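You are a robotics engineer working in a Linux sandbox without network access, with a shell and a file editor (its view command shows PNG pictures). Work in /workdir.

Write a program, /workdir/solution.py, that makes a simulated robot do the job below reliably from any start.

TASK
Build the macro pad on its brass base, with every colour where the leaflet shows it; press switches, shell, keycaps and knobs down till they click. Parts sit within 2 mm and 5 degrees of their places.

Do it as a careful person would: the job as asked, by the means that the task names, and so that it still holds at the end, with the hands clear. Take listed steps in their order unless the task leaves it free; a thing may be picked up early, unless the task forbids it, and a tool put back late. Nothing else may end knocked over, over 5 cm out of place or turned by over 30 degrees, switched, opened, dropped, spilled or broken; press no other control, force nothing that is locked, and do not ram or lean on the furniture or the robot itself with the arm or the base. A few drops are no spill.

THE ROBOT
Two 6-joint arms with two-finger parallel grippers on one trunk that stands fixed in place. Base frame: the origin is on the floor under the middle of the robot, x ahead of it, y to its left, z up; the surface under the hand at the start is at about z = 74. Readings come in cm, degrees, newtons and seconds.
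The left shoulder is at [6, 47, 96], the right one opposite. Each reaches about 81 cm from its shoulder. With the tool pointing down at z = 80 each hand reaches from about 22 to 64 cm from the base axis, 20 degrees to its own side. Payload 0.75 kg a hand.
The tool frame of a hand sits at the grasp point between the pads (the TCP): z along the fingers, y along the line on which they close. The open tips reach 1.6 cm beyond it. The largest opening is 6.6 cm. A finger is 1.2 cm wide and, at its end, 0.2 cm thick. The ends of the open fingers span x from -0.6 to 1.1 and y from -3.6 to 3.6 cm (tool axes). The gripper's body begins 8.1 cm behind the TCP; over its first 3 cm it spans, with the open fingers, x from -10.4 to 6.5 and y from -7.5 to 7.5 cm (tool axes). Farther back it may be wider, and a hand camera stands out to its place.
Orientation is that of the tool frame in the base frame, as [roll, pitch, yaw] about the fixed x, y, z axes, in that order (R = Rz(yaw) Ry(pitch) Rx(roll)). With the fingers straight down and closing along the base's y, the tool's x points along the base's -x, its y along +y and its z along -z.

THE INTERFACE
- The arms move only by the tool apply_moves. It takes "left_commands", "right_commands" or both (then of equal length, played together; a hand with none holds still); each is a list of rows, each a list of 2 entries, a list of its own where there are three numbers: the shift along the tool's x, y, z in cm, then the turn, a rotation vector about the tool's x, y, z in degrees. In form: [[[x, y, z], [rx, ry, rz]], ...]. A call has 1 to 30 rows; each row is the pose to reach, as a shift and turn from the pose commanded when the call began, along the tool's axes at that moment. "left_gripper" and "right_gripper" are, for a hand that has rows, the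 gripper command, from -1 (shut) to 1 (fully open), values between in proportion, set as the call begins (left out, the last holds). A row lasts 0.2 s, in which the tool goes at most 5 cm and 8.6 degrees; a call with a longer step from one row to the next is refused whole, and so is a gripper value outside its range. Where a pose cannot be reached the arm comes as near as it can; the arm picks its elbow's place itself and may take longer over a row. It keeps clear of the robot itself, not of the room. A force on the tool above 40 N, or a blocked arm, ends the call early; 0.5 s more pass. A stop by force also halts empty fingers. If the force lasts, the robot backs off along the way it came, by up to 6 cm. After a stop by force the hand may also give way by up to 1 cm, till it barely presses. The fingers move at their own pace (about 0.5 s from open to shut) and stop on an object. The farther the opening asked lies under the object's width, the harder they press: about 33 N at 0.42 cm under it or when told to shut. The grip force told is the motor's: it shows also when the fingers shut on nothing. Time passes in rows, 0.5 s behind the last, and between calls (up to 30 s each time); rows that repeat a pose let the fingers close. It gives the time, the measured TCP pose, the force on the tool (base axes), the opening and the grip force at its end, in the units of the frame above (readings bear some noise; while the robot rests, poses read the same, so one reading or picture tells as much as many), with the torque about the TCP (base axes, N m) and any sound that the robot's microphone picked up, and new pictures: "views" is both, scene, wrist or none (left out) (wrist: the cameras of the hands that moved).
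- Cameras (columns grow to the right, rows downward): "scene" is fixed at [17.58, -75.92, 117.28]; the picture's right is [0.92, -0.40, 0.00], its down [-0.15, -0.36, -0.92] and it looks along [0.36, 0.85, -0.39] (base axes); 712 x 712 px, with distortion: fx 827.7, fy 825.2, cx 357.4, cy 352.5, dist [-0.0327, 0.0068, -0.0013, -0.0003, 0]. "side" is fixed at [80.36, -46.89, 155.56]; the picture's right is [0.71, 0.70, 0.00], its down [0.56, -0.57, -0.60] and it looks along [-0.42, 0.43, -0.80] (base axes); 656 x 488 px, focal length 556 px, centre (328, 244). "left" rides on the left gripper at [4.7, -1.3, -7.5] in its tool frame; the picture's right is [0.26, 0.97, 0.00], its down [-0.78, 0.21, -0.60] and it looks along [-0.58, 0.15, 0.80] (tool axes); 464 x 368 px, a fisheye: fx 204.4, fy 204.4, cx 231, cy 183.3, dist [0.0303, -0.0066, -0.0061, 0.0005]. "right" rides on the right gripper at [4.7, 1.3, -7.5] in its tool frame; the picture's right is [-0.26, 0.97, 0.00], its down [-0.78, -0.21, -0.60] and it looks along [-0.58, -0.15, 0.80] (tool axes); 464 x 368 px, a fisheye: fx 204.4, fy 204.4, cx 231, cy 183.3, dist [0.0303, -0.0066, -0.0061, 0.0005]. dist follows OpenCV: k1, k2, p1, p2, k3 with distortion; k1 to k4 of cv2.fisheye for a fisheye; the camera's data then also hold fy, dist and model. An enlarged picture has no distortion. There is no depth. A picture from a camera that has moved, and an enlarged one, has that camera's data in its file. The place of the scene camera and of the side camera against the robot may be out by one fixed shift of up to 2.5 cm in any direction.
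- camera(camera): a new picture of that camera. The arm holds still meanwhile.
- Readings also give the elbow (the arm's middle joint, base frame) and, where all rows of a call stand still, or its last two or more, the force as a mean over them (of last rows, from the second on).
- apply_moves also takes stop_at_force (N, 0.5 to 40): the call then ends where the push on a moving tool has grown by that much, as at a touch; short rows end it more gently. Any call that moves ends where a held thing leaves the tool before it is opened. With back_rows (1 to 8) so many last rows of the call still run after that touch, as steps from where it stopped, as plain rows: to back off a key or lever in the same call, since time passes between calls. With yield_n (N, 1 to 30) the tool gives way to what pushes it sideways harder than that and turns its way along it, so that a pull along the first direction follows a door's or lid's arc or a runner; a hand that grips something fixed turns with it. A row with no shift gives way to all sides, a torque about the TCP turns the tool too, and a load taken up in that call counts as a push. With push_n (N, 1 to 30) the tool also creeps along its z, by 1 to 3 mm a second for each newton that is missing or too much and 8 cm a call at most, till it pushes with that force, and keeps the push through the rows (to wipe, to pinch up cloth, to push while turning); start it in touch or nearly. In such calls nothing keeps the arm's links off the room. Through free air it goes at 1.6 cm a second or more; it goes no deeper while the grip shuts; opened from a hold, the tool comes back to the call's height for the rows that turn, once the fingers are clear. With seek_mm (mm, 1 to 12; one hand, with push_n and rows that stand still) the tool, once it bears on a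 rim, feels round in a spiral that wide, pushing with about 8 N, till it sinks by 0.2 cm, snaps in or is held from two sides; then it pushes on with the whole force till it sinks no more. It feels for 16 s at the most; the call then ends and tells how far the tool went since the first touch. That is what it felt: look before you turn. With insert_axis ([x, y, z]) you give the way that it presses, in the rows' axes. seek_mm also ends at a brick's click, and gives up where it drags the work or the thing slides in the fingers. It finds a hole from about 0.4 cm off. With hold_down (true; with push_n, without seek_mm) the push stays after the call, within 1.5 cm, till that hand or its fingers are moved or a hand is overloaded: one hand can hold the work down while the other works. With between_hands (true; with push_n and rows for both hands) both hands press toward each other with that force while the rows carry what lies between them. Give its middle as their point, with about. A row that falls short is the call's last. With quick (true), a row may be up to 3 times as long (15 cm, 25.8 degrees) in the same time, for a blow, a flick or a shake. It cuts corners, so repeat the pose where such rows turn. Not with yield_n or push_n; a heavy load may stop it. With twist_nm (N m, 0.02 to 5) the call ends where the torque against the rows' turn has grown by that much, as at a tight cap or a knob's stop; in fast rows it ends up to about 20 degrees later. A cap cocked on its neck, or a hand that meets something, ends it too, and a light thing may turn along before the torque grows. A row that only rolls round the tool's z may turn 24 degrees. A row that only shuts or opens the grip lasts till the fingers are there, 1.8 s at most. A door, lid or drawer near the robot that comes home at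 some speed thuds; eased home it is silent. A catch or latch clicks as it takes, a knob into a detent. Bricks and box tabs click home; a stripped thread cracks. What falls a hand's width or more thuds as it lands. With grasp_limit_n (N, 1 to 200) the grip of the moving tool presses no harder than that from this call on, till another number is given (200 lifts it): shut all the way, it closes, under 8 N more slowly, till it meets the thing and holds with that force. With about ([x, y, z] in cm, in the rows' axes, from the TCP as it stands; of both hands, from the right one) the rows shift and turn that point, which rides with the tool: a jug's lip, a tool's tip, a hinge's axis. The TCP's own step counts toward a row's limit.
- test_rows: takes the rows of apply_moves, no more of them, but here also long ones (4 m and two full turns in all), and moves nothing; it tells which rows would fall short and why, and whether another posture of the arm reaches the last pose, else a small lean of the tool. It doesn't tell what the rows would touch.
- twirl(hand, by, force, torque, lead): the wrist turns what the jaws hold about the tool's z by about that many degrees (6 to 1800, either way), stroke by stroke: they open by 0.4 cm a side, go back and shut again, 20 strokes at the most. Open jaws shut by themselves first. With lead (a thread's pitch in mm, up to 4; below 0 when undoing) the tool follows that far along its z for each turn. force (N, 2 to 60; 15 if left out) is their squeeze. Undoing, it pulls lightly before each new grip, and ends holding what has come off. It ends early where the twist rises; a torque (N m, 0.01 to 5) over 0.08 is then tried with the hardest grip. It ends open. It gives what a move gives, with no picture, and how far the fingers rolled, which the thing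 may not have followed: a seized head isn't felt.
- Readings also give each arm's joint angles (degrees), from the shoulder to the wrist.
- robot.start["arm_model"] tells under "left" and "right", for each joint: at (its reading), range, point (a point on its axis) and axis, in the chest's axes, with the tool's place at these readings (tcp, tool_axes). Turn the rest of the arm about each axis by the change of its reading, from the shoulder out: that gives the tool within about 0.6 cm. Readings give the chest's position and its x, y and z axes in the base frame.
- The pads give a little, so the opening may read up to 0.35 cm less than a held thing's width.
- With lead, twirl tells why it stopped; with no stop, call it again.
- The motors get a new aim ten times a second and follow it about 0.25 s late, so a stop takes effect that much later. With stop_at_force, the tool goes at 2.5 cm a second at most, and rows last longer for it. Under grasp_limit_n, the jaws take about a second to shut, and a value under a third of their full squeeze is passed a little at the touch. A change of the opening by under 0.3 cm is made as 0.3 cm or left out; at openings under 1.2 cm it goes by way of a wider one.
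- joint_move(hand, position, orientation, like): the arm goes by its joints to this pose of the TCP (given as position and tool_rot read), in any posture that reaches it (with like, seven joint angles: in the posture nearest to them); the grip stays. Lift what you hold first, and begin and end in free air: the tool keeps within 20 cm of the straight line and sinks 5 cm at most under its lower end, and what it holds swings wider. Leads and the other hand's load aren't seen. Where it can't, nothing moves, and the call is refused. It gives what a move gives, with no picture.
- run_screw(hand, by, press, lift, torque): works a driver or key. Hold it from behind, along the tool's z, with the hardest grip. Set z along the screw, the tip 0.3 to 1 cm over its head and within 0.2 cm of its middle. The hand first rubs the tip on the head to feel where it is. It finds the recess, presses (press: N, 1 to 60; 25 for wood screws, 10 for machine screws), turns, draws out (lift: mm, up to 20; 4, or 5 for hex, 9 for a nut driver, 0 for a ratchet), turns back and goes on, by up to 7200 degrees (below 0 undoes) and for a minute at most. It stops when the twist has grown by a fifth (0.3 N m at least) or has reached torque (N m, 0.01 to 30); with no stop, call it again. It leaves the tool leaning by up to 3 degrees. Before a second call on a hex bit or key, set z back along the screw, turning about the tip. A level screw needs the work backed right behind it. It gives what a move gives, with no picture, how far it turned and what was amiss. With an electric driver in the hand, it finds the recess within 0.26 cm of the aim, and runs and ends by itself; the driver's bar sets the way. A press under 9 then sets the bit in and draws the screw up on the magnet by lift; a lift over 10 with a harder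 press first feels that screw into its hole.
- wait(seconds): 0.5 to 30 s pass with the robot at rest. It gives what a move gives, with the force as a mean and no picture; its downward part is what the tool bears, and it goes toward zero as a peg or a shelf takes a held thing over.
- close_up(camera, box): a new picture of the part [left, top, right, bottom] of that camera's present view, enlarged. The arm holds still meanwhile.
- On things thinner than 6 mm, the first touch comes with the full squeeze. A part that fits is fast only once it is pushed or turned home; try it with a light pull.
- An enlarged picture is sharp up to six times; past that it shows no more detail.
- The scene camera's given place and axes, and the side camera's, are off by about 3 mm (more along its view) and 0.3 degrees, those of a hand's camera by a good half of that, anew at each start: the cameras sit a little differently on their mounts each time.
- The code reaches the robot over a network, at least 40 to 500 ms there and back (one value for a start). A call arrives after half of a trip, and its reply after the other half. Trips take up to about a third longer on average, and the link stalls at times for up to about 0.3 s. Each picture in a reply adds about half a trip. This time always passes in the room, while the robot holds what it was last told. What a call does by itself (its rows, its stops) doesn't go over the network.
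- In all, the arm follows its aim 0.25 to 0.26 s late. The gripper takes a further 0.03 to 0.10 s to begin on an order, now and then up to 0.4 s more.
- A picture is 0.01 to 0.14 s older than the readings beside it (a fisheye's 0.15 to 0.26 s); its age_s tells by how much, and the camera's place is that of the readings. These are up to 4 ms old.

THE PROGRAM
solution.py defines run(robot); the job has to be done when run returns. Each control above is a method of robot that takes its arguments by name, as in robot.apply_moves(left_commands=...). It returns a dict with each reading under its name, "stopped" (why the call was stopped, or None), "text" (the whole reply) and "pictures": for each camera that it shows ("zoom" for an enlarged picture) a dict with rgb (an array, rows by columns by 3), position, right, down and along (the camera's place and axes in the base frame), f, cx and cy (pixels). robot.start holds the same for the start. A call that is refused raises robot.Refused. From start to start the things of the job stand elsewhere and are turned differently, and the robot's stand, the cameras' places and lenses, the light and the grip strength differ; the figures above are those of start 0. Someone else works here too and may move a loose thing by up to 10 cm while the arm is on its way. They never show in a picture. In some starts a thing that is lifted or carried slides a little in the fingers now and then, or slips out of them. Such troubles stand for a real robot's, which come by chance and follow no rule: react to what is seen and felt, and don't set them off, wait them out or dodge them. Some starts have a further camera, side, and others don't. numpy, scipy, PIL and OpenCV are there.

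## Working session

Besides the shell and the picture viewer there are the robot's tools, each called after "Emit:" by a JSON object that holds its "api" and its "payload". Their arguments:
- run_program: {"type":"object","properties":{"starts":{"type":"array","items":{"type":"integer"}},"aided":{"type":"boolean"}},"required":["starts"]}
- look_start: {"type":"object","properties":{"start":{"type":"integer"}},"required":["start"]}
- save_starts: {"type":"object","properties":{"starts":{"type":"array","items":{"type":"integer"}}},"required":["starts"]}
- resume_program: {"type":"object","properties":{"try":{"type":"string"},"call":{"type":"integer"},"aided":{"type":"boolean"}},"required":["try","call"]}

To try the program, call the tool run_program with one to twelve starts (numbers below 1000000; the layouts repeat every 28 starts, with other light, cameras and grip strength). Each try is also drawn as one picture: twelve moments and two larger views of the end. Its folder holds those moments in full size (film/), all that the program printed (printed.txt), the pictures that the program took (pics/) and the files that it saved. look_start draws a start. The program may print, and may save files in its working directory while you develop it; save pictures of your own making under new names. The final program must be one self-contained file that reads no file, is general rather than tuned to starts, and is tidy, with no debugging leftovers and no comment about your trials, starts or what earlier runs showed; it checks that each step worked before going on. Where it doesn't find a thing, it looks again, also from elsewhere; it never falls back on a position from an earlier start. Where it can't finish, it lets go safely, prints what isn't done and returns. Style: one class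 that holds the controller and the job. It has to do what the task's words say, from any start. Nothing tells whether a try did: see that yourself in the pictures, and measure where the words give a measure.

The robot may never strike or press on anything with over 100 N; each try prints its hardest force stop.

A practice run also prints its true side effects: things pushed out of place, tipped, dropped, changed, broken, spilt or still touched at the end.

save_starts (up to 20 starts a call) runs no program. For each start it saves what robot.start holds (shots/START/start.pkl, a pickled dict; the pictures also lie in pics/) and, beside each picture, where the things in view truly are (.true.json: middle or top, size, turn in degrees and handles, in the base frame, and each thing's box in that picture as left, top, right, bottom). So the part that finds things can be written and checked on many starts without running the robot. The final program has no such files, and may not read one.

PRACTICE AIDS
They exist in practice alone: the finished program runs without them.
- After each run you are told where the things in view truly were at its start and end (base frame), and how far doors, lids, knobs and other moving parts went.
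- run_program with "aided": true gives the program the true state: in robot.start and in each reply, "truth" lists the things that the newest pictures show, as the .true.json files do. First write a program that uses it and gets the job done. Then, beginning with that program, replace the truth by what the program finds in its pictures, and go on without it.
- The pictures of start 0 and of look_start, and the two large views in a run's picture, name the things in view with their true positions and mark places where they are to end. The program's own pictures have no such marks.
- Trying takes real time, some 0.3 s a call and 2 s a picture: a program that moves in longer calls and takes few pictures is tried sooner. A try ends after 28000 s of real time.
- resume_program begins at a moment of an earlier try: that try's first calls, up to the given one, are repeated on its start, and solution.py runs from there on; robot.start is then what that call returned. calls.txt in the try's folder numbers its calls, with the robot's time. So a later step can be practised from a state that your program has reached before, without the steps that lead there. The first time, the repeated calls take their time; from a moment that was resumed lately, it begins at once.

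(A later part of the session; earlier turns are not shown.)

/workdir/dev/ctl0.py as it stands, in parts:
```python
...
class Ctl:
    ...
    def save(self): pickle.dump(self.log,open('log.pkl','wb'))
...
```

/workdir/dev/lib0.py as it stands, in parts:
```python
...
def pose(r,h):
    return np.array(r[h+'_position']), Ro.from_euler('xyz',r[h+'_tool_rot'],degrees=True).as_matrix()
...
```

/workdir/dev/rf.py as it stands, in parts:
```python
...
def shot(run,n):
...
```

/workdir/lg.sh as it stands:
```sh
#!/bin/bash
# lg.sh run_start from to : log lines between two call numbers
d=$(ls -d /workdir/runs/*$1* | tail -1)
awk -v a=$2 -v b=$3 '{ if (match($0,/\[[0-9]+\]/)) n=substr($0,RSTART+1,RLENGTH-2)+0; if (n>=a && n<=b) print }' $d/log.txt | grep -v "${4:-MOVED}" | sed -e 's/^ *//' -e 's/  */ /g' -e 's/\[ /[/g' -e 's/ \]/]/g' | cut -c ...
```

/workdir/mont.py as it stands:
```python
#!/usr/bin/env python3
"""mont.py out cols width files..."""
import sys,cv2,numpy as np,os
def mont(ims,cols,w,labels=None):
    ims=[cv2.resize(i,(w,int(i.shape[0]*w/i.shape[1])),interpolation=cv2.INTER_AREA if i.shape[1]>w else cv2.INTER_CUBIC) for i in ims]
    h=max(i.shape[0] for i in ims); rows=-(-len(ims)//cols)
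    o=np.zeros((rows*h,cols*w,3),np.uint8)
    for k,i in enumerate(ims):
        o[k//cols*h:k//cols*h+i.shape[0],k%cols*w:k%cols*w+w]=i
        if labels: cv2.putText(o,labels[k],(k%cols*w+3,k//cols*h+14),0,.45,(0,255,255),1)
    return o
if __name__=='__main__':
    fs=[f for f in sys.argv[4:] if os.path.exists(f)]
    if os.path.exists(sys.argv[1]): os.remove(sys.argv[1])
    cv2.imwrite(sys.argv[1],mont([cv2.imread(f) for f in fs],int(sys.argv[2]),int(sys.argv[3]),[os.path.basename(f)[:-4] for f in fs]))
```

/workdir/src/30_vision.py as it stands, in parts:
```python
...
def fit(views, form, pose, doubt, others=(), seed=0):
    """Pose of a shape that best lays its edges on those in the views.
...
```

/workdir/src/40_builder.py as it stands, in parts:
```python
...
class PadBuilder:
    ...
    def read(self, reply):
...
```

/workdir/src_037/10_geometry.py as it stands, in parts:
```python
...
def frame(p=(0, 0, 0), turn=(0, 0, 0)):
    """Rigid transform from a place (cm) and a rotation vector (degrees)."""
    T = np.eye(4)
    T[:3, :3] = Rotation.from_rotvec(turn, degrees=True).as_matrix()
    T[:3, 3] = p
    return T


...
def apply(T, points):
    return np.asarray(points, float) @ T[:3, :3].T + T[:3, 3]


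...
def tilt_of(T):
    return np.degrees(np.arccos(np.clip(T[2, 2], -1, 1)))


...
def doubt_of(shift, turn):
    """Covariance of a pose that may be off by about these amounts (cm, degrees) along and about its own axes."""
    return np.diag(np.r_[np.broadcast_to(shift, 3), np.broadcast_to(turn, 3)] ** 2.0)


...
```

```bash
cd /workdir; sed -n 761,1010p src/40_builder.py; cat src/50_run.py; cat dev/hook.py; cat dev/tumble.py; cat tmp/full.py
```

```text
    def landing(self, hand):
        """A tool pose that sets the held part on the bare table, leaning so that the part is nearest to upright."""
        part = hand.held
        lean = min(LEANS, key=lambda lean: max(tilt_of(grasp((0, 0, 0), 0, lean) @ hand.grip), 15) + abs(lean) / 100)
        spots = [np.array([x, y, TABLE + 0.5]) for x in range(25, 42, 2) for y in range(-40, 0, 2)]
        for spot in sorted(spots, key=lambda p: apart(p, hand.tool[:3, 3])):
            if not any(covers(thing, spot, 4) for thing in (self.pad, *self.trays, *self.lying())):
                for turn in sorted(range(0, 360, 20), key=lambda turn: abs(wrap(turn - yaw_of(hand.tool)))):
                    goals = [grasp(spot, turn, each) for each in (lean, LEANS[0], LEANS[-1])]
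                    if all(self.reaches(hand, goal) and self.room(apply(goal, BODY), part) > 0.3 for goal in goals):
                        return shifted(goals[0], (0, 0, TABLE - apply(goals[0] @ hand.grip, part.form.edges[:, :3])[:, 2].min()))
        raise Trouble(f"there is no room to set the {part.name} down")

    def fetch(self, hand, part):
        """Moves a small part that has tumbled or strayed to the bare table, and turns it toward upright on the way."""
        self.seize(hand, part, self.choose_hold(hand, part, self.rescues(part)))
        hand.source = self.corrected(hand, self.landing(hand), -1) @ hand.grip
        self.put_down(hand)

    def ready_pad(self, hand):
        """Sees to it that both hands reach the pad, and that this one has had a good look at it."""
        if hand.held and not hand.held.small and not (self.pad.known and self.at_pad.hand is hand):
            self.put_down(hand)
        self.find(hand, self.pad)
        if not all(self.reaches(self.hand_for(part), self.over(part, (0, 0, part.tips))) for part in self.parts):
            self.move_pad(WORKPLACE)
        if self.at_pad.hand is not hand:
            self.park(self.other(hand))
            for height in (9, 4):
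                goal = self.pad.pose @ grasp((0, 0, self.pad.top + height), 90 + 90 * hand.side)
                self.travel(hand, goal, opening=None if hand.held else OPEN)
                self.insist(hand, self.pad)
            self.at_pad.hand = hand
            self.copy_error(hand, self.at_pad)

    # ------------------------------------------------------------ building

    def over(self, part, tips):
        """Tool pose with the fingertips at a point of a part that is in its place."""
        return self.pad.pose @ part.place @ grasp(tips, 90 + 90 * self.hand_for(part).side)

    def pick(self, hand, part):
        def hold():
            self.find(hand, part)
            return self.choose_hold(hand, part, self.holds(hand, part), WORKPLACE @ part.place)

        if hold() is None and tilt_of(part.pose) < UPRIGHT:
            self.bring_near(hand, part)
        for _ in range(4):
            if part.small and hold() is None:
                self.fetch(hand, part)
        self.seize(hand, part, hold())
        self.lift(hand)
        self.measure_grip(hand)

    @staticmethod
    def overreach(hand):
        """How much farther down the held part the fingertips are than they should be."""
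        return hand.held.tips - apply(inv(hand.grip), TIP)[2]

    def insert(self, hand, part):
        """Carries the held part over its place on the pad and lets it down as far as it slides."""
        def goal(height=0.0):
            return shifted(self.pad.pose @ (AIM if part.small else frame()) @ part.place @ inv(hand.grip), (0, 0, height))

        self.park(self.other(hand))
        self.copy_error(self.at_pad, hand)
        self.travel(hand, goal(part.entry + 2.3) if part.small else goal(3.7) @ frame((0, 4.5 * hand.side, 0)))
        self.measure_grip(hand)
        self.insist(hand, self.pad)
        if apart(self.where(hand)[:3, 3], goal()[:3, 3]) > 0.8:
            self.line(hand, goal(4.5), 0.6)
        if not part.small:
            self.align(hand, goal(), 3.0, 0.1, 0.5)
        self.lower(hand, goal(), part.entry + 0.9, 0.12)
        self.measure_grip(hand)
        self.measure(hand, self.pad, wary=False)
        self.align(hand, goal(), part.entry + 0.1, 0.04, 0.25)
        for stirred in (False, True):
            if stirred:
                self.stir(hand)
                self.measure_grip(hand)
            height = self.lower(hand, goal(), 0.15 * (part.kind == "switch"), 0.2, 0.5, 0.16 if part.small else 0.4)
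            if height < part.free + np.clip(self.overreach(hand), 0, 0.15):
                return
        raise Trouble(f"the {part.name} doesn't slide into its place")

    def press(self, hand, part, most):
        """Presses ever harder till a click is heard."""
        for force in range(8, most + 1, 6):
            if not part.clicked:
                self.bear(hand, force)

    def tap(self, hand, part):
        """Presses a part that lies in its place with the shut fingertips."""
        self.mating, goal = part, self.over(part, part.button)
        if np.linalg.norm(gap(self.where(hand), shifted(goal, (0, 0, 2)))[:3]) > 1:
            self.line(hand, shifted(goal, (0, 0, 2)), 0.6)
        self.fingers(hand, 0, grasp_limit_n=200)
        self.lower(hand, goal, 0.55)
        self.lower(hand, goal, 0, 0.2)
        self.press(hand, part, 20)
        self.relax(hand)
        self.rise(hand, 3)

    def sits(self, hand, part):
        """Looks at the pad and at a part on it. Tells whether the part lies in its place, pressed home or not."""
        part.known = False
        self.doubt[self.pad.block, self.pad.block] += doubt_of((0.1, 0.1, 0), (0, 0, 0.5))
        bare, self.pad.form = self.pad.form, shape(self.pad.form, moved(part.form, part.place))
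        try:
            whole = self.measure(hand, self.pad, wary=False)
        finally:
            self.pad.form = bare
        part.known = self.measure(hand, part)
        if self.at_pad.hand is hand:
            self.copy_error(hand, self.at_pad)
        return part.known and self.in_place(part, part.pose) and (whole or part.small)

    def in_place(self, part, pose):
        off = inv(self.pad.pose @ part.place) @ pose
        turn = abs(yaw_of(off)) if part.period else 0
        return np.hypot(*off[:2, 3]) < 0.2 and off[2, 3] < 0.4 and tilt_of(off) < (7 if part.small else 2.5) and turn < 5

    def lies_ready(self, hand, part):
        """Whether a part that isn't held lies in its place already."""
        self.find(hand, part)
        if apart(part.pose[:3, 3], (self.pad.pose @ part.place)[:3, 3]) > 1:
            return False
        self.travel(hand, self.over(part, (0, 0, part.top + 2)), opening=OPEN)
        return self.sits(hand, part)

    def lay(self, hand, part):
        """Takes a part and lays it in its place. It is pressed in the same go, unless the fingers are in its way."""
        if not hand.held and covers(self.pad, part.pose[:3, 3]):
            self.pick(hand, part)
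        self.ready_pad(hand)
        if not hand.held:
            self.pick(hand, part)
        if self.overreach(hand) > 0.35 or tilt_of(DOWN @ hand.grip) > UPRIGHT:
            self.put_down(hand)
            raise Trouble(f"the {part.name} was gripped too low or askew")
        self.mating = part
        self.insert(hand, part)
        if part.kind != "switch":
            self.press(hand, part, 20 if part.button else 8)
            if part.button and not part.clicked:
                self.measure_grip(hand)
                if not self.in_place(part, self.where(hand) @ hand.grip):
                    raise Trouble(f"the {part.name} doesn't go down")
        self.let_go(hand)
        if not self.sits(hand, part) and not part.clicked:
            raise Trouble(f"the {part.name} doesn't lie in its place")

    def assemble(self, part):
        """Puts a part in its place on the pad, and presses it till it clicks if it is one that does."""
        hand = self.hand_for(part)
        if not part.clicked and (hand.held or not self.lies_ready(hand, part)):
            self.lay(hand, part)
        if part.button and not part.clicked:
            self.tap(hand, part)
        if part.button and not part.clicked:
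            raise Trouble(f"the {part.name} hasn't clicked")
        self.pad.form = shape(self.pad.form, moved(part.form, part.place))
        if not part.small:
            self.pad.colour, self.pad.face = part.colour, part.seat + part.face
        self.pad.top = max(self.pad.top, part.seat + part.top)
        self.parts.remove(part)
        part.known = False

    # ------------------------------------------------------------ the whole job

    def put_down(self, hand):
        """Lays the held part back where it was taken from."""
        part = hand.held
        goal = self.corrected(hand, hand.source @ inv(hand.grip))
        self.travel(hand, shifted(goal, (0, 0, 2.5)))
        self.align(hand, goal, 0.8, 0.05, 0.3)
        self.lower(hand, goal, 0, 0.2)
        self.let_go(hand)
        part.known = False

    def recover(self, keep=False):
        """Gets both hands into free air after a mishap. A part that is still held is kept or laid back."""
        for hand in self.hands:
            thing = hand.held
            if thing and (thing.clicked or not thing.rest or hand.opening < hand.hold.width - 0.4):
                self.let_go(hand)
                thing.known = False
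            elif self.where(hand)[2, 3] < TRAVEL - 1:
                self.relax(hand)
                if not thing:
                    self.fingers(hand, min(hand.opening + 1, OPEN))
            self.lift(hand)
            if hand.adrift:
                self.jump(hand, self.where(hand))
            if hand.held and not keep:
                self.put_down(hand)

    def persist(self, step, *arguments):
        """Tries a step till it works, with a fresh grip on every other try. Tells whether it did."""
        for attempt in range(TRIES):
            try:
                if attempt:
                    self.recover(keep=attempt % 2 == 1)
                step(*arguments)
                return True
            except Trouble as trouble:
                print(f"Try {attempt + 1}: {trouble}.")
        if step != self.recover:
            self.persist(self.recover)
        return False

    def wake(self):
        """Brings each hand to its own side, the one that is farther over first."""
        for hand in sorted(self.hands, key=lambda hand: -hand.side * hand.tool[1, 3]):
            self.jump(hand, self.parking(hand))
            self.find_fingers(hand)

    def survey(self):
        self.find(self.left, self.pad)
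        for hand, tray in zip(self.hands, self.trays):
            parts = [part for part in self.parts if self.hand_for(part) is hand]
            self.search(hand, parts + [tray], self.pad.pose[:3, 3] + (3, 26 * hand.side, 0))

    def put_back(self, thing):
        if thing.home is not None:
            self.find(self.hand_for(thing), thing)
            astray = apart(thing.pose[:3, 3], thing.home[:3, 3]) > 1.5
            if astray and thing is self.pad:
                self.move_pad(thing.home)
            elif astray:
                self.haul(thing, thing.home)

    def run(self):
        going = self.persist(self.wake) and self.persist(self.survey)
        while going and self.parts:
            going = self.persist(self.assemble, self.parts[0])
        undone = [f"fitting the {part.name}" for part in self.parts]
        undone += [f"putting the {thing.name} back" for thing in (*self.trays, self.pad)
                   if not self.persist(self.put_back, thing)]
        for hand in self.hands:
            self.persist(self.park, hand)
        print("Not done: " + ", ".join(undone) + "." if undone else "The macro pad is built.")
def run(robot):
    PadBuilder(robot).run()


import pickle, time, traceback
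np.set_printoptions(precision=2,suppress=True,linewidth=220)
LOG=open('log.txt','w',buffering=1)
def say(*a): print(*a,file=LOG)
def draw(v,items,others=(),k=1):
    im=cv2.resize(v.rgb[...,::-1],None,fx=k,fy=k,interpolation=cv2.INTER_CUBIC)
    for i,(form,pose) in enumerate(items):
        s=seen_edges(v,form,pose,list(others)+[it for j,it in enumerate(items) if j!=i],4.0)
        for p in s.pixels: cv2.circle(im,tuple(np.round(((p+.5)*k-.5)*16).astype(int)),14,[(0,0,255),(255,0,255),(255,255,0)][i%3],-1,cv2.LINE_AA,4)
    return im
def p6(T): return np.r_[T[:3,3],turn_of(T@frame(turn=(0,0,-yaw_of(T))))[:2],yaw_of(T)]
class Dev(PadBuilder):
    def __init__(s,robot):
        s.n=0; s.truth={}; s.shots=0; s.t=0; s.log=[]; s.pics=0; s.depth=0; s.ctx=[]
        super().__init__(robot); s.note(robot.start)
    def note(s,r):
        held=[h.held.name for h in s.hands if h.held]
        for t in r.get('truth') or []:
            o=s.truth.get(t['name']); s.truth[t['name']]=t
            if o and 'size' in t and np.linalg.norm(np.subtract(o['centre'],t['centre']))>.45 and not any(all(w in t['name'].split() for w in n.split()) for n in held):
                say('   MOVED',s.n,t['name'],o['centre'],o['yaw'],'->',t['centre'],t['yaw'],'tilt',t['tilt'],t['foot_top_z'])
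        s.t=r.get('t',s.t)
    def call(s,control,**k):
        s.n+=1; r=super().call(control,**k); s.note(r)
        if 'left_position' in r:
            for h in s.hands: h.force=np.array(r[h.name+'_ft_force'])
            s.log.append((s.n,control,[(x.joints,x.force,x.tool,x.command) for x in s.hands]))
        for line in r['text'].split('\n'):
            if line.startswith('heard'): say('   SOUND',s.n,line[:200])
        if r.get('stopped'): say('   STOPPED',s.n,r['stopped'])
        return r
    def trd(s,name):
        for k,t in s.truth.items():
            if all(w in k.split() for w in name.split()): return t
    def true(s,name):
        t=s.trd(name); return frame((*t['centre'][:2],t['foot_top_z'][0]),(0,0,t['yaw'])) if t else None
    def err(s,thing):
        t=s.trd(thing.name)
        if not t: return ''
        return f"err {(p6(thing.pose)-p6(s.true(thing.name)))[[0,1,2,5]]} tilt {tilt_of(thing.pose):.1f}/{t['tilt']}"
    def picture(s,hand,box=None):
        v=super().picture(hand,box); s.pics+=1; v.index=s.pics; return v
    def match(s,hand,thing,views,guesses,doubt,others,*a):
        pose=guesses[0]; t=time.process_time(); f=super().match(hand,thing,views,guesses,doubt,others,*a); s.shots+=1; t=time.process_time()-t
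        if views:
            ims=[cv2.resize(draw(v,[(thing.form,f.pose)],others),(464,464)) for v in views]; cv2.imwrite(f'v{s.shots:03d}_m.jpg',np.hstack(ims),[cv2.IMWRITE_JPEG_QUALITY,85])
            pickle.dump(dict(views=[{k:x for k,x in vars(v).items() if k not in('rgb','slopes')} for v in views],form=thing.form if thing.kind=='base' else None,pose=pose,doubt=doubt,others=[p for _,p in others],opening=hand.opening,held=hand.held and hand.held.name,white=hand.white,found=f,name=thing.name,ctx=s.ctx[-1],true=s.trd(thing.name)),open(f'f{s.shots:03d}.pkl','wb'))
        say('  '*s.depth+f'[{s.n}] v{s.shots} {s.ctx[-1]} {thing.name}',p6(f.pose),'d',gap(pose,f.pose),f'{f.score:.2f} e{f.evidence:.0f} {t:.1f}s','' if f.ok else 'NO'); return f
    def lower(s,hand,goal,*a,**k):
        n=s.n; z=super().lower(hand,goal,*a,**k); say('  '*s.depth+f'[{s.n}] lower {s.n-n} {a}',gap(goal,s.where(hand)),hand.force,hand.opening); return z
    def bear(s,hand,force):
        z=hand.tool[2,3]; super().bear(hand,force); say('  '*s.depth+f'[{s.n}] bear {force} dz {hand.tool[2,3]-z:.2f}',hand.force,hand.opening)
    def keep(s,tag):
        d={k:v for k,v in vars(s).items() if k not in('robot','log')}
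        for x in s.hands: x.eye.slopes=None
        pickle.dump(d,open(f'state_{s.n}.pkl','wb')); say(f'== {tag}: call {s.n} t {s.t:.0f}')
def traced(name,loud):
    inner=getattr(PadBuilder,name)
    def f(s,*a,**k):
        thing=next((x for x in a if hasattr(x,'kind')),None)
        if name in('assemble','put_back'): s.keep(name+' '+thing.name)
        if loud: say('  '*s.depth+f'[{s.n}] > {name}',*[x.name for x in a if hasattr(x,'name')],*[x for x in a if isinstance(x,np.ndarray) and x.ndim==1],*[f'hold {p6(x.grip@frame(TIP)@inv(DOWN))} cost {x.cost:.2f}' for x in a if hasattr(x,'cost')])
        s.depth+=loud; s.ctx.append(name)
        try: r=inner(s,*a,**k)
        except Trouble as e:
            if not getattr(e,'told',0): e.told=1; say('  '*s.depth+f'[{s.n}] TROUBLE in {name}: {e}')
            raise
        finally: s.depth-=loud; s.ctx.pop()
        if name in('confirm','measure') and r: say('  '*s.depth+'   ',s.err(thing),'hand',a[0].error)
        if name=='seize': say('  '*s.depth+'    grip',a[0].opening,a[0].force)
        if name=='sits':
            A,B=s.true('base'),s.true(thing.name)
            say('  '*s.depth+'    SITS',r,*([p6(inv(A@thing.place)@B)[[0,1,2,5]],s.trd(thing.name)['tilt']] if A is not None and B is not None else []))
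        return r
    setattr(Dev,name,f)
for n in 'assemble put_back fetch track_down look_out seize drag haul insert tap recover let_go stir put_down lies_ready ready_pad'.split():
    if hasattr(PadBuilder,n): traced(n,1)
for n in 'examine confirm measure measure_grip sits pick search'.split(): traced(n,0)
def resumed(robot,path):
    b=Dev.__new__(Dev); vars(b).update(pickle.load(open('/workdir/runs/'+path+'.pkl','rb'))); b.robot=robot; b.log=[]; b.pics=0; b.mating=None; b.read(robot.start)
    for t,new in zip(b.things,things_of_the_job()):
        for k,v in vars(new).items():
            if not hasattr(t,k) or (t is not b.pad and (k in KINDS[t.kind] or k in('form','place'))): setattr(t,k,v)
    return b
def guarded(b,f):
    try: f()
    except Exception: say(traceback.format_exc()); print(traceback.format_exc()[-300:])
    finally: say('END',b.n,'t',b.t,'pics',b.pics,'cpu',time.process_time()); pickle.dump(b.log,open('joints.pkl','wb'))
def tumble(b,part,lean=-30,end=45):
    h=b.right; b.find(h,part)
    holds=[x for x in b.rescues(part) if abs(np.degrees(np.arcsin((part.pose@x[1])[2,0]))+lean)<3]
    holds=[(0,g,w) for c,g,w in holds]
    b.seize(h,part,b.choose_hold(h,part,holds))
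    real=h.grip; h.grip=inv(grasp((0,0,0),0,end))@frame((0,0,-.5)); h.grip[:3,3]=real[:3,3]; goal=b.landing(h); h.grip=real
    goal=shifted(goal,(0,0,TABLE-apply(goal@real,part.form.edges[:,:3])[:,2].min()))
    h.source=b.corrected(h,goal,-1)@real; b.put_down(h)
def show(b,part):
    h=b.right; p=np.array([*part.pose[:2,3],TABLE]); b.look_out(h,p,18); b.close_ups(h,part.form,part.pose,[],1.5); say('SHOW',part.name,b.pics,b.trd(part.name))
def run(robot):
    b=Dev(robot); guarded(b,b.run)
```

```bash
cd /workdir; ls runs | tail -15; ./lg.sh 039_start202 870 900 | cut -c1-220; echo; ./lg.sh 038_start202 835 880 | cut -c1-200; cat tmp/e2.py
```

```text
035_start214
035_start220
035_start221
035_start222
036_start222
037_start183
037_start184
037_start185
037_start188
037_start189
037_start190
037_start202
037_start209
038_start202
039_start202
[875] > track_down right gold knob [35.25 -32.23 74.95]
[875] > look_out right [35.25 -32.23 74.]
[877] > look_out right [35.25 -32.1 74.]
[880] v234 examine gold knob [36.11 -31.96 74.8 86.7 -86.11 -52.17] d [-0. -0. 0.01 -0.03 -0.04 -0.] 0.59 e56 0.0s 
[880] > seize right gold knob hold [-0.1 0. 0.75 -0. 62.06 0.] cost -0.24
[883] v235 measure gold knob [34.98 -32.04 74.77 -54.16 -66.2 -42.5] d [-1.13 -0.09 -0.03 3.94 5.23 0.33] 0.57 e42 0.1s 
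[883] v236 measure gold knob [34.98 -32.05 74.76 -54.18 -66.17 -42.47] d [-0. -0. -0. 0.01 0.02 -0.06] 0.57 e42 0.3s 
err [0.37 -1.27 0.89 82.49] tilt 86.0/90 hand [0.49 -0.73 0.36 -1.91 0.51 -2.08]
[888] lower 4 (np.float64(1.54), 0.2) [0. -0.14 1.51 -0.34 0.05 -0.09] [-0.1 0. 1.1] 3.08
[889] v237 measure gold knob [35.38 -31.96 74.79 -55.82 -65.74 -44.97] d [0.12 0.11 0.01 -0.12 -0.19 0.19] 0.42 e35 0.2s NO
[889] TROUBLE in seize: the gold knob isn't where it was
Traceback (most recent call last):
File "solution.py", line 1791, in guarded
try: f()
~^^
File "solution.py", line 1808, in f
tumble(b,gold); show(b,gold); b.keep('tumbled')
~~~~~~^^^^^^^^
File "solution.py", line 1798, in tumble
b.seize(h,part,b.choose_hold(h,part,holds))
~~~~~~~^^^^^^^^^^^^^^^^^^^^^^^^^^^^^^^^^^^^
File "solution.py", line 1769, in f
try: r=inner(s,*a,**k)
~~~~~^^^^^^^^^^
File "solution.py", line 1379, in seize
self.insist(hand, thing, wary=False)
~~~~~~~~~~~^^^^^^^^^^^^^^^^^^^^^^^^^
File "solution.py", line 1149, in insist
raise Trouble(f"the {thing.name} isn't where it was")
RuntimeError: the gold knob isn't where it was

END 889 t 1357.0 pics 5 cpu 7.739533186

[835] bear 8 dz -0.04 [0.3 0. 15.4] 1.7
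SOUND 836 heard: snap
[836] bear 14 dz -0.16 [1.5 4.2 18.6] 1.7
[836] > let_go right
[841] v228 measure brass base [28.89 -2.69 74.02 -0.04 -0.19 -87.52] d [0.01 0.01 0.02 0.01 -0.2 0.09] 0.63 e636 0.3s 
err [-0.02 -0.39 0. -0.54] tilt 0.1/0 hand [0.17 -0.71 0.11 -0.24 0.47 -2.07]
[842] v229 measure yellow keycap [28.67 1.76 76.85 -0.27 0.09 -87.65] d [-0.03 0.13 0.15 0.73 -0.15 0.04] 0.84 e131 0.1s 
[842] v230 measure yellow keycap [28.67 1.76 76.85 -0.25 0.08 -87.65] d [-0. -0. 0. 0.02 -0.01 -0.] 0.84 e131 0.4s 
err [-0.03 -0.46 0.04 -89.65] tilt 0.3/0 hand [0.17 -0.73 0.11 -0.25 0.48 -2.07]
SITS True [-0.01 0.04 0.04 89.] 0
[842] > seize right gold knob hold [-0. -0. 0.45 -30.85 0. -90.] cost -0.25
[846] v231 measure gold knob [44.12 -32.54 74.38 1.61 -0.53 -90.04] d [-0.21 0.18 -0.37 1.68 0.33 0.03] 0.71 e128 0.1s 
[846] v232 measure gold knob [44.12 -32.54 74.38 1.77 -0.49 -90.04] d [-0. 0. -0. 0.16 0.03 0.] 0.72 e130 0.4s 
err [0.21 -0.55 0.21 -1.09] tilt 0.9/0 hand [0.25 -0.75 0.34 -1.34 0.68 -2.12]
[850] lower 4 (np.float64(1.54), 0.2) [0.03 0.02 1.5 -0.01 -0.05 0.02] [-0.3 -0.4 0.4] 3.1
[851] v233 measure gold knob [44.22 -32.7 74.59 0.68 -0.78 -90.08] d [0.01 -0.05 -0.02 0.21 -0.06 0.] 0.70 e150 0.1s 
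err [0.21 -0.57 0.21 -1.13] tilt 0.8/0 hand [0.24 -0.72 0.36 -1.56 0.77 -2.16]
[855] lower 4 (0, 0.08) [0.07 0.04 -0.04 0.01 -0.2 0.07] [-1.4 -0.1 1.] 3.1
grip 1.81 [-0.3 0.2 2.7]
[856] > put_down right
[864] lower 5 (0.8, 0.05) [-0.03 0.03 0.77 0.73 -0.47 -0.06] [-0.1 -0.3 -0.5] 1.81
[867] lower 3 (0, 0.2) [-0.01 -0.03 0.06 0.92 -0.35 0.31] [-0.1 0.4 1.4] 1.81
[867] > let_go right
[870] > look_out right [35.25 -32.23 74.]
SHOW gold knob 31 {'name': 'gold pad knob', 'centre': [35.0, -30.6, 75.0], 'size': [1.9, 1.9, 1.5], 'yaw': -128.0, 'tilt': 90, 'foot_top_z': [73.9, 76.0]}
== tumbled: call 875 t 1328
[875] > track_down right gold knob [35.25 -32.23 74.95]
[875] > look_out right [35.25 -32.23 74.]
[877] > look_out right [35.25 -31.84 74.]
[880] v234 examine gold knob [35.93 -31.12 74.02 2.61 -8.26 52.23] d [0.16 -0.1 0.03 -0.37 -3.69 -0.28] 0.16 e-19 0.2s NO
[880] > look_out right [30. -25. 74.]
def run(robot):
    b=resumed(robot,'038_start202/state_875')
    def f():
        gold=b.parts[-2]
        tumble(b,gold); show(b,gold); b.keep('tumbled')
        tumble(b,gold); show(b,gold); b.keep('tumbled')
        b.persist(b.pick,b.right,gold)
    guarded(b,f)
```

```bash
cd /workdir; cat tmp/ovc.py; cat tmp/pv.py; cat dev/rf.py; ls runs/039_start202 runs/039_start202/pics | head -80
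```

```text
exec(open('/workdir/dev/rf.py').read())
# ovc.py cols width run:n ... cropped raw + overlay pairs
ims=[];lab=[]
for a in sys.argv[3:]:
    run,n=a.split(':'); d=shot(sorted(glob.glob(f'/workdir/runs/*{run}*'))[-1],int(n)); v=d.views[0]
    s=seen_edges(v,d.form,d.found.pose,d.others,2.); pl,st=edge_peaks(v,s,4,4); fo=(st*np.exp(-.5*(pl/1.2)**2)).max(1)
    k=3; im=cv2.resize(v.rgb[...,::-1],None,fx=k,fy=k,interpolation=cv2.INTER_CUBIC); raw=im.copy()
    for p,f in zip(s.pixels,fo): cv2.circle(im,tuple(np.round(((p+.5)*k-.5)*16).astype(int)),20,(0,255,0) if f>.35 else (0,0,255),-1,cv2.LINE_AA,4)
    c=(s.pixels.min(0)+s.pixels.max(0))/2*k; w=int((np.ptp(s.pixels,axis=0).max()/2+12)*k)
    for x in (raw,im): ims.append(cv2.getRectSubPix(x,(2*w,2*w),tuple(np.round(c)+.5))); lab.append(f'{a} {d.found.score:.2f}')
cv2.imwrite('/workdir/tmp/a.png',mont(ims,int(sys.argv[1]),int(sys.argv[2]),lab))
exec(open('/workdir/dev/rf.py').read())
# pv.py cols width run pic..   raw pictures by index
run=sorted(glob.glob(f'/workdir/runs/*{sys.argv[3]}*'))[-1]; F=picfiles(run)
cv2.imwrite('/workdir/tmp/a.png',mont([cv2.imread(F[int(n)-1]) for n in sys.argv[4:]],int(sys.argv[1]),int(sys.argv[2]),sys.argv[4:]))
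exec(open('/workdir/dev/v.py').read())
import re
_P={}
def picfiles(run):
    if run not in _P:
        fs=[f for f in sorted(glob.glob(run+'/pics/*.png'),key=lambda f:int(os.path.basename(f).split('_')[0])) if not os.path.basename(f).startswith('000')]
        m=re.findall(r'END .* pics (\d+)',open(run+'/log.txt').read())
        _P[run]=fs[-int(m[0]):] if m else fs
    return _P[run]
def TH(): return {t.name:t for t in things_of_the_job()}
THINGS=TH()
def shot(run,n):
    run=run if '/' in run else glob.glob(f'/workdir/runs/{run}*')[0]
    d=SimpleNamespace(**pickle.load(open(f'{run}/f{n:03d}.pkl','rb')))
    d.views=[SimpleNamespace(**v,rgb=np.ascontiguousarray(cv2.imread(picfiles(run)[v['index']-1])[...,::-1]),slopes=None) for v in d.views]
    d.thing=THINGS[d.name]; d.form=d.form or d.thing.form
    forms=[finger_shape(max(d.opening-.1,0))]
    if d.held and d.ctx!='measure_grip': forms.append(THINGS[d.held].form)
    d.others=list(zip(forms,d.others)); d.n=n
    return d
def shots(run,pred):
    run=run if '/' in run else glob.glob(f'/workdir/runs/{run}*')[0]
    for f in sorted(glob.glob(run+'/f???.pkl')):
        d=pickle.load(open(f,'rb'))
        if pred(d): yield shot(run,int(f[-7:-4]))
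def p6(T): return np.r_[T[:3,3],turn_of(T@frame(turn=(0,0,-yaw_of(T))))[:2],yaw_of(T)]
runs/039_start202:
calls.txt
f234.pkl
f235.pkl
f236.pkl
f237.pkl
film
film.png
joints.pkl
log.txt
pics
printed.txt
solution.py
v234_m.jpg
v235_m.jpg
v236_m.jpg
v237_m.jpg

runs/039_start202/pics:
938_zoom.json
938_zoom.png
940_right.json
940_right.png
942_right.json
942_right.png
943_zoom.json
943_zoom.png
947_zoom.json
947_zoom.png
953_zoom.json
953_zoom.png
```

```bash
cd /workdir; python3 -W ignore tmp/ovc.py 4 300 039:234 039:235 039:237 038:233; head -12 runs/039_start202/log.txt | cut -c1-200; tail -30 runs/039_start202/printed.txt | cut -c1-200
```

```text
[875] > track_down right gold knob [ 35.25 -32.23  74.95]
  [875] > look_out right [ 35.25 -32.23  74.  ]
   MOVED 876 yellow pad keycap [28.7, 2.2, 77.3] 2.0 -> [28.7, 1.3, 77.8] 0.0 tilt 0 [77.2, 78.4]
  [877] > look_out right [ 35.25 -32.1   74.  ]
  [880] v234 examine gold knob [ 36.11 -31.96  74.8   86.7  -86.11 -52.17] d [-0.   -0.    0.01 -0.03 -0.04 -0.  ] 0.59 e56 0.0s 
[880] > seize right gold knob hold [-0.1   0.    0.75 -0.   62.06  0.  ] cost -0.24
  [883] v235 measure gold knob [ 34.98 -32.04  74.77 -54.16 -66.2  -42.5 ] d [-1.13 -0.09 -0.03  3.94  5.23  0.33] 0.57 e42 0.1s 
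  [883] v236 measure gold knob [ 34.98 -32.05  74.76 -54.18 -66.17 -42.47] d [-0.   -0.   -0.    0.01  0.02 -0.06] 0.57 e42 0.3s 
      err [ 0.37 -1.27  0.89 82.49] tilt 86.0/90 hand [ 0.49 -0.73  0.36 -1.91  0.51 -2.08]
  [888] lower 4 (np.float64(1.54), 0.2) [ 0.   -0.14  1.51 -0.34  0.05 -0.09] [-0.1  0.   1.1] 3.08
  [889] v237 measure gold knob [ 35.38 -31.96  74.79 -55.82 -65.74 -44.97] d [ 0.12  0.11  0.01 -0.12 -0.19  0.19] 0.42 e35 0.2s NO
  [889] TROUBLE in seize: the gold knob isn't where it was

           ~~~~~^^^^^^^^^^
  File "solution.py", line 1379, in seize
    self.insist(hand, thing, wary=False)
    ~~~~~~~~~~~^^^^^^^^^^^^^^^^^^^^^^^^^
  File "solution.py", line 1149, in insist
    raise Trouble(f"the {thing.name} isn't where it was")
RuntimeError: the gold knob isn't where it was
```

View /workdir/tmp/a.png

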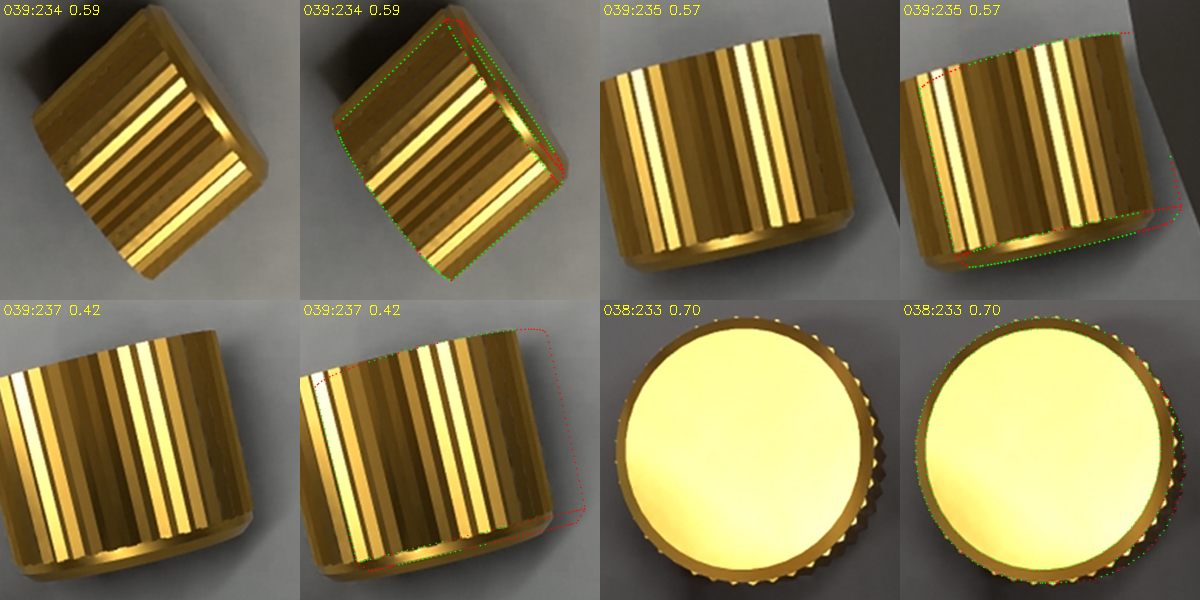

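View /workdir/runs/039_start202/film.png

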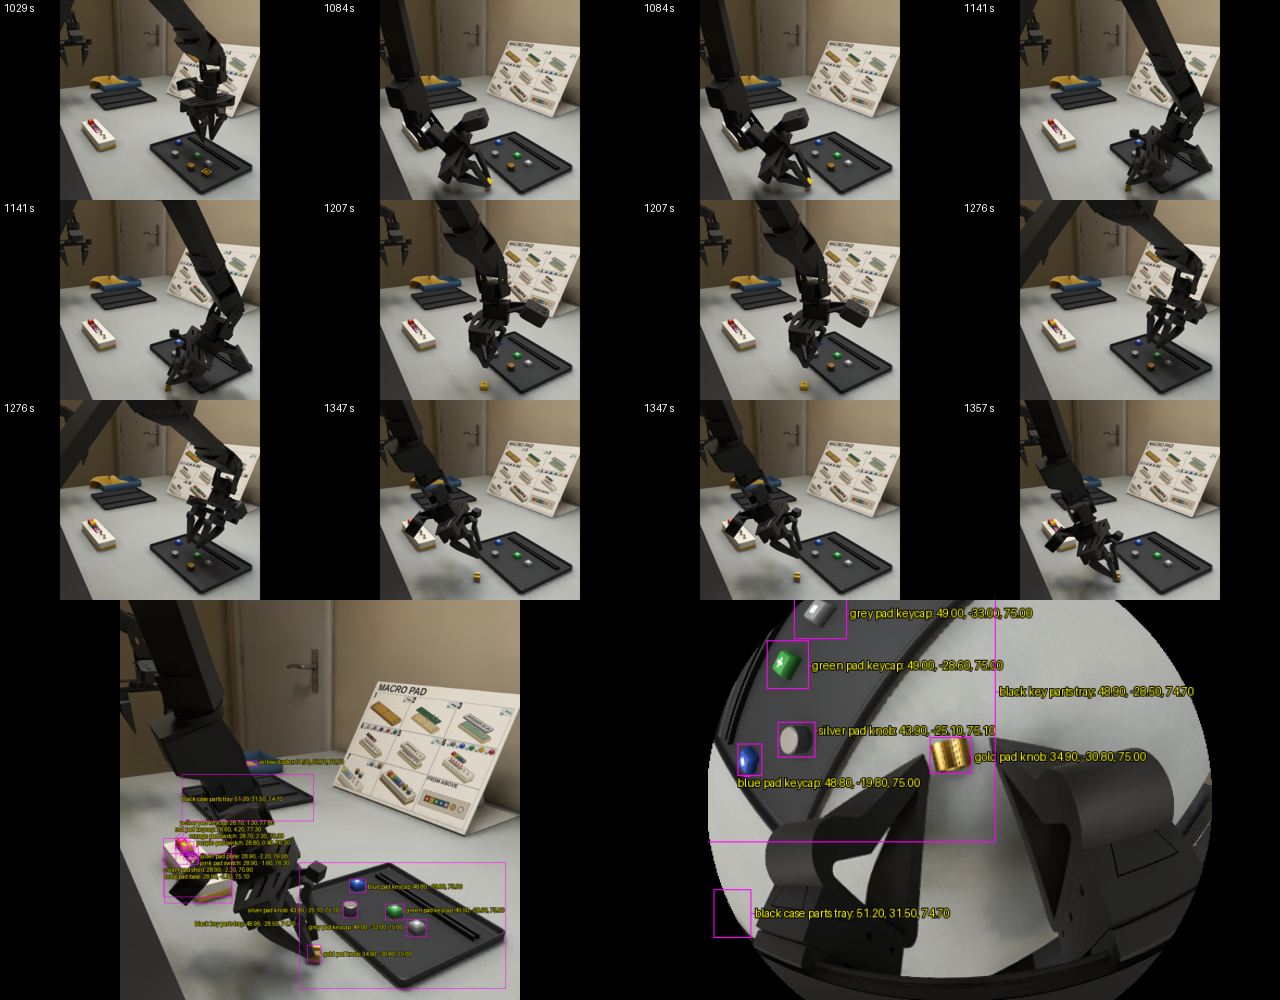

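```bash
cd /workdir; sed -n '830,842p' runs/038_start202/calls.txt | cut -c1-200; echo; sed -n '830,842p' runs/039_start202/calls.txt | cut -c1-200; grep -n "MOVED" runs/038_start202/log.txt | tail; ls runs/038_start202/film runs/039_start202/film; python3 - <<'E'
from PIL import Image
import glob
ims=[]
for r in ('038','039'):
    im=Image.open(f'/workdir/runs/{r}_start202/film.png'); ims.append(im.crop((0,600,1280,1000)))
o=Image.new('RGB',(1280,800)); o.paste(ims[0],(0,0)); o.paste(ims[1],(0,400)); o.save('/workdir/tmp/a.png')
E
```

```text
830 1253.6 s apply_moves
831 1255.2 s apply_moves
832 1256.8 s apply_moves
833 1258.4 s apply_moves
834 1260.0 s apply_moves
835 1261.5 s apply_moves
836 1263.1 s apply_moves
837 1264.3 s apply_moves
838 1265.9 s apply_moves
839 1267.9 s apply_moves
840 1268.0 s close_up
841 1268.1 s close_up
842 1268.7 s close_up

830 1253.5 s apply_moves
831 1255.1 s apply_moves
832 1256.7 s apply_moves
833 1258.3 s apply_moves
834 1259.9 s apply_moves
835 1261.4 s apply_moves
836 1263.0 s apply_moves
837 1264.2 s apply_moves
838 1265.8 s apply_moves
839 1267.8 s apply_moves
840 1267.9 s close_up
841 1268.0 s close_up
842 1268.6 s close_up
43:   MOVED 789 yellow pad keycap [35.3, -34.9, 75.2] -129.0 -> [35.4, -34.4, 74.6] -140.0 tilt 0 [74.0, 75.1]
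runs/038_start202/film:
00_0s.png
01_50s.png
02_94s.png
03_155s.png
04_240s.png
05_333s.png
06_518s.png
07_674s.png
08_831s.png
09_1030s.png
10_1207s.png
11_1489s.png

runs/039_start202/film:
00_1029s.png
01_1084s.png
02_1084s.png
03_1141s.png
04_1141s.png
05_1207s.png
06_1207s.png
07_1276s.png
08_1276s.png
09_1347s.png
10_1347s.png
11_1357s.png
```

View /workdir/tmp/a.png

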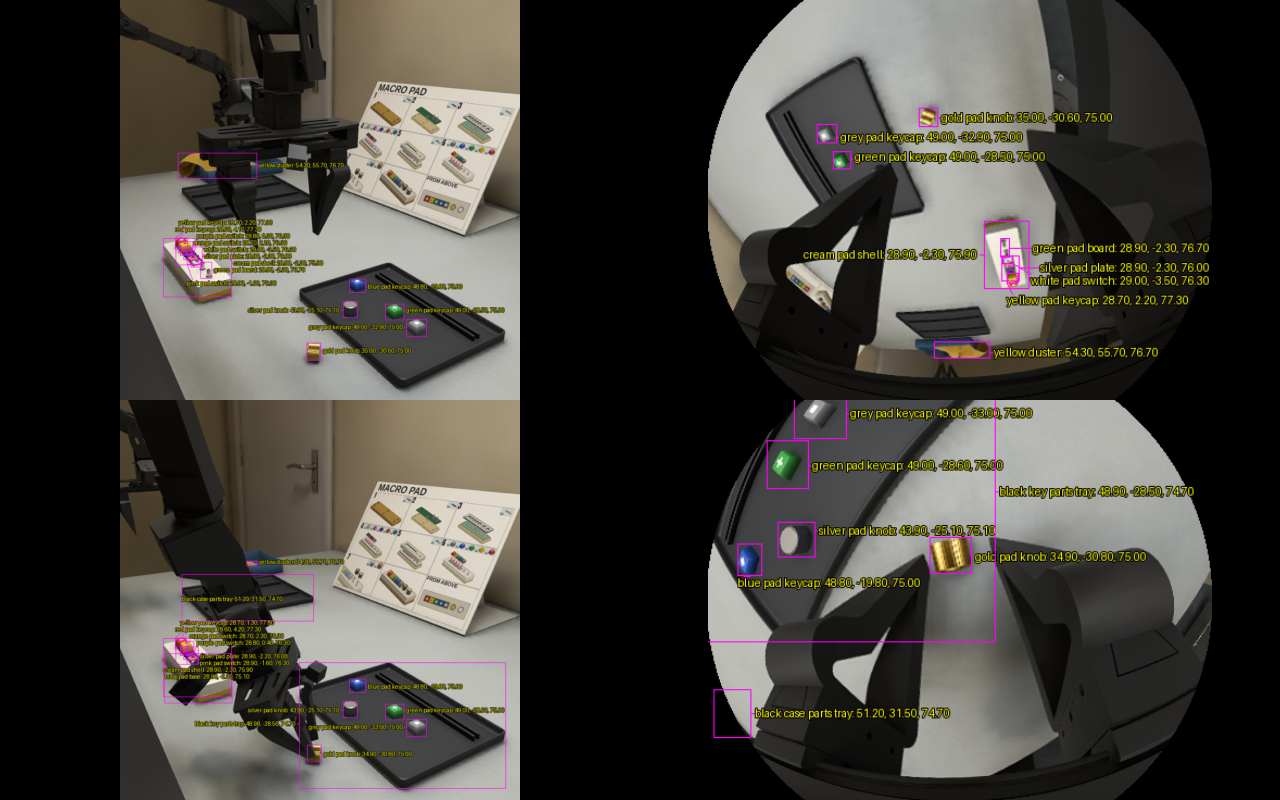

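```bash
cd /workdir; cat dev/v.py | head -60; cat > tmp/k2.py <<'E'
exec(open('/workdir/dev/rf.py').read())
import time
for n in (234,235,237):
    d=shot('039_start202',n); out=[]
    rng=np.random.default_rng(0)
    for k in range(60):
        g=d.found.pose@frame(rng.normal(size=3)*.25,rng.normal(size=3)*4)
        f=fit(d.views,d.form,g,doubt_of(.25,5),d.others,k); out.append(f)
    out.sort(key=lambda f:-f.evidence)
    print(n,[(round(f.score,2),round(f.evidence)) for f in out[:60:4]], apply(out[0].pose,(0,0,.75)).round(2), apply(d.found.pose,(0,0,.75)).round(2), tilt_of(out[0].pose))
E
python3 -W ignore tmp/k2.py
```

```text
import glob,json,os,sys,pickle,time
sys.path.insert(0,'/workdir')
for _f in sorted(glob.glob('/workdir/src/[0-3]*.py')): exec(compile(open(_f).read(),_f,'exec'))
from mont import mont
np.set_printoptions(precision=2,suppress=True,linewidth=200)
def load(run,n,kind='zoom'):
    f=f'{run}/pics/{n:03d}_{kind}'; p=json.load(open(f+'.json')); p['rgb']=cv2.imread(f+'.png')[...,::-1]
    v=view_of(p); v.name=f'{n}'; return v
def draw(v,items,others=(),k=2,crop=None):
    im=cv2.resize(v.rgb[...,::-1],None,fx=k,fy=k,interpolation=cv2.INTER_CUBIC); allp=[]
    for i,(form,pose) in enumerate(items):
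        s=seen_edges(v,form,pose,list(others)+[it for j,it in enumerate(items) if j!=i],3.0)
        for p in s.pixels: cv2.circle(im,tuple(np.round(((p+.5)*k-.5)*16).astype(int)),12,[(0,0,255),(255,0,255),(255,255,0)][i%3],-1,cv2.LINE_AA,4)
        allp.append(s.pixels)
    allp=np.vstack(allp)
    if crop is not None and len(allp):
        c=(allp.min(0)+allp.max(0))/2*k; w=int(((allp.max(0)-allp.min(0)).max()/2+crop)*k)
        im=cv2.getRectSubPix(im,(2*w,2*w),tuple(np.round(c)+.5))
    return im
def ortho(v,pose,z,hx,hy,k=50,c=(0,0)):
    xs=np.arange(-hx,hx,1/k)+c[0]; ys=np.arange(hy,-hy,-1/k)+c[1]
    X=np.stack(list(np.meshgrid(xs,ys))+[np.full((len(ys),len(xs)),z)],-1)
    return sample(v.rgb[...,::-1].copy(),project(v,apply(inv(v.T)@pose,X)))
def bundle(make,th,sd,groups,iters=8,reach=5,show=True,blur0=2.5):
    """make(th dict, tag)->form ; groups: list of dict(views=[(view,tag,others)], pose, doubt)"""
    th=dict(th); keys=list(sd); th0=np.array([th[k] for k in keys]); n=len(keys)
    for g in groups: g.setdefault('guess',g['pose'])
    for it in range(iters):
        cache={}
        def forms(tag):
            if tag not in cache:
                f0=make(th,tag); D=[]
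                for k in keys:
                    for eps in (2e-5,-2e-5):
                        f1=make({**th,k:th[k]+eps},tag)
                        if f1.edges.shape==f0.edges.shape: break
                    D.append((f1.edges[:,:3]-f0.edges[:,:3])/eps if f1.edges.shape==f0.edges.shape else 0*f0.edges[:,:3])
                cache[tag]=(f0,np.stack(D,-1))
            return cache[tag]
        N=n+6*len(groups); H=np.zeros((N,N)); b=np.zeros(N); sc=[]
        w=1/np.array([sd[k] for k in keys])**2; H[:n,:n]=np.diag(w); b[:n]=w*(th0-[th[k] for k in keys])
        blur=max(.8,blur0*.75**it)
        for gi,g in enumerate(groups):
            sl=slice(n+6*gi,n+6*gi+6); B=np.linalg.inv(g['doubt']); back=inv(g['pose'])@g['guess']
            H[sl,sl]+=B; b[sl]+=B@np.r_[back[:3,3],turn_of(back)]; ss=[]
            for v,tag,others in g['views']:
                f0,D=forms(tag); s=seen_edges(v,f0,g['pose'],others,3.)
                if not len(s.rows): continue
                pl,st=edge_peaks(v,s,int(reach+2*blur),4); like=st*np.exp(-.5*(pl/blur)**2); sh=like/(like.sum(1,keepdims=True)+.15)
                aim=(sh*pl).sum(1)/(sh.sum(1)+1e-9); pull=sh.sum(1)*s.weight
                A=np.zeros((len(aim),N)); A[:,sl]=s.move; A[:,:n]=np.einsum('ni,nik->nk',s.move[:,:3],D[s.rows])
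                H+=(A.T*pull)@A; b+=A.T@(pull*aim); ss.append(like.max(1))
            sc.append(np.concatenate(ss).mean() if ss else 0)
        d=np.linalg.solve(H,b)
        for i,k in enumerate(keys): th[k]+=d[i]
        for gi,g in enumerate(groups): g['pose']=g['pose']@frame(d[n+6*gi:n+6*gi+3],d[n+6*gi+3:n+6*gi+6])
    S=np.sqrt(np.diag(np.linalg.inv(H)))
    if show: print({k:(round(float(th[k]),3),round(float(S[i]),3)) for i,k in enumerate(keys)}); print('scores',np.array(sc))
    return th
def logof(run):
234 [(np.float64(0.61), 59), (np.float64(0.6), 57), (np.float64(0.6), 57), (np.float64(0.59), 57), (np.float64(0.59), 56), (np.float64(0.59), 56), (np.float64(0.58), 55), (np.float64(0.58), 54), (np.float64(0.63), 54), (np.float64(0.64), 53), (np.float64(0.61), 53), (np.float64(0.61), 52), (np.float64(0.56), 40), (np.float64(0.49), 35), (np.float64(0.48), 33)] [ 35.48 -31.58  74.62] [ 35.52 -31.51  74.77] 91.73500741015613
235 [(np.float64(0.67), 70), (np.float64(0.66), 69), (np.float64(0.66), 68), (np.float64(0.65), 67), (np.float64(0.65), 66), (np.float64(0.57), 51), (np.float64(0.56), 43), (np.float64(0.55), 42), (np.float64(0.54), 41), (np.float64(0.54), 41), (np.float64(0.44), 39), (np.float64(0.51), 35), (np.float64(0.5), 35), (np.float64(0.49), 34), (np.float64(0.5), 31)] [ 34.53 -31.45  75.39] [ 34.38 -31.6   74.83] 91.34170908619083
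237 [(np.float64(0.72), 105), (np.float64(0.72), 103), (np.float64(0.72), 103), (np.float64(0.72), 102), (np.float64(0.71), 102), (np.float64(0.7), 101), (np.float64(0.7), 99), (np.float64(0.7), 99), (np.float64(0.66), 91), (np.float64(0.65), 85), (np.float64(0.64), 83), (np.float64(0.49), 50), (np.float64(0.47), 46), (np.float64(0.46), 44), (np.float64(0.35), 22)] [ 34.94 -31.38  75.44] [ 34.78 -31.51  74.84] 91.76470633829243
```

```bash
cd /workdir; cat > tmp/k2.py <<'E'
exec(open('/workdir/dev/rf.py').read())
import time
ep=edge_peaks
for mode in ('old','many'):
  if mode=='many': edge_peaks=lambda v,s,reach,most: ep(v,s,reach,max(4,reach//2))
  for n in (234,235,237):
    d=shot('039_start202',n); t=time.process_time()
    doubt=d.doubt if n>234 else doubt_of(.25,5)
    a=[fit(d.views,d.form,d.pose,doubt,d.others,k) for k in range(6)]
    b=[fit(d.views,d.form,d.found.pose,doubt_of(.25,(4,4,2)),d.others,k) for k in range(6)]
    print(mode,n,np.sqrt(doubt.diagonal()),[round(f.evidence) for f in a],[round(f.evidence) for f in b],round(time.process_time()-t,1))
E
python3 -W ignore tmp/k2.py
```

```text
old 234 [0.25 0.25 0.25 5.   5.   5.  ] [55, 55, 55, 55, 55, 55] [53, 53, 56, 53, 56, 53] 1.6
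old 235 [0.39 0.41 0.35 3.13 3.06 3.1 ] [41, 41, 41, 41, 41, 41] [43, 43, 43, 43, 43, 43] 0.9
old 237 [0.07 0.06 0.06 0.39 0.35 2.74] [35, 35, 36, 36, 35, 35] [98, 98, 98, 98, 98, 98] 1.0
many 234 [0.25 0.25 0.25 5.   5.   5.  ] [55, 55, 55, 55, 58, 58] [53, 56, 53, 56, 53, 53] 2.1
many 235 [0.39 0.41 0.35 3.13 3.06 3.1 ] [41, 41, 41, 41, 35, 41] [43, 43, 43, 43, 43, 43] 1.6
many 237 [0.07 0.06 0.06 0.39 0.35 2.74] [35, 35, 36, 36, 35, 35] [98, 98, 56, 98, 98, 98] 1.6
```

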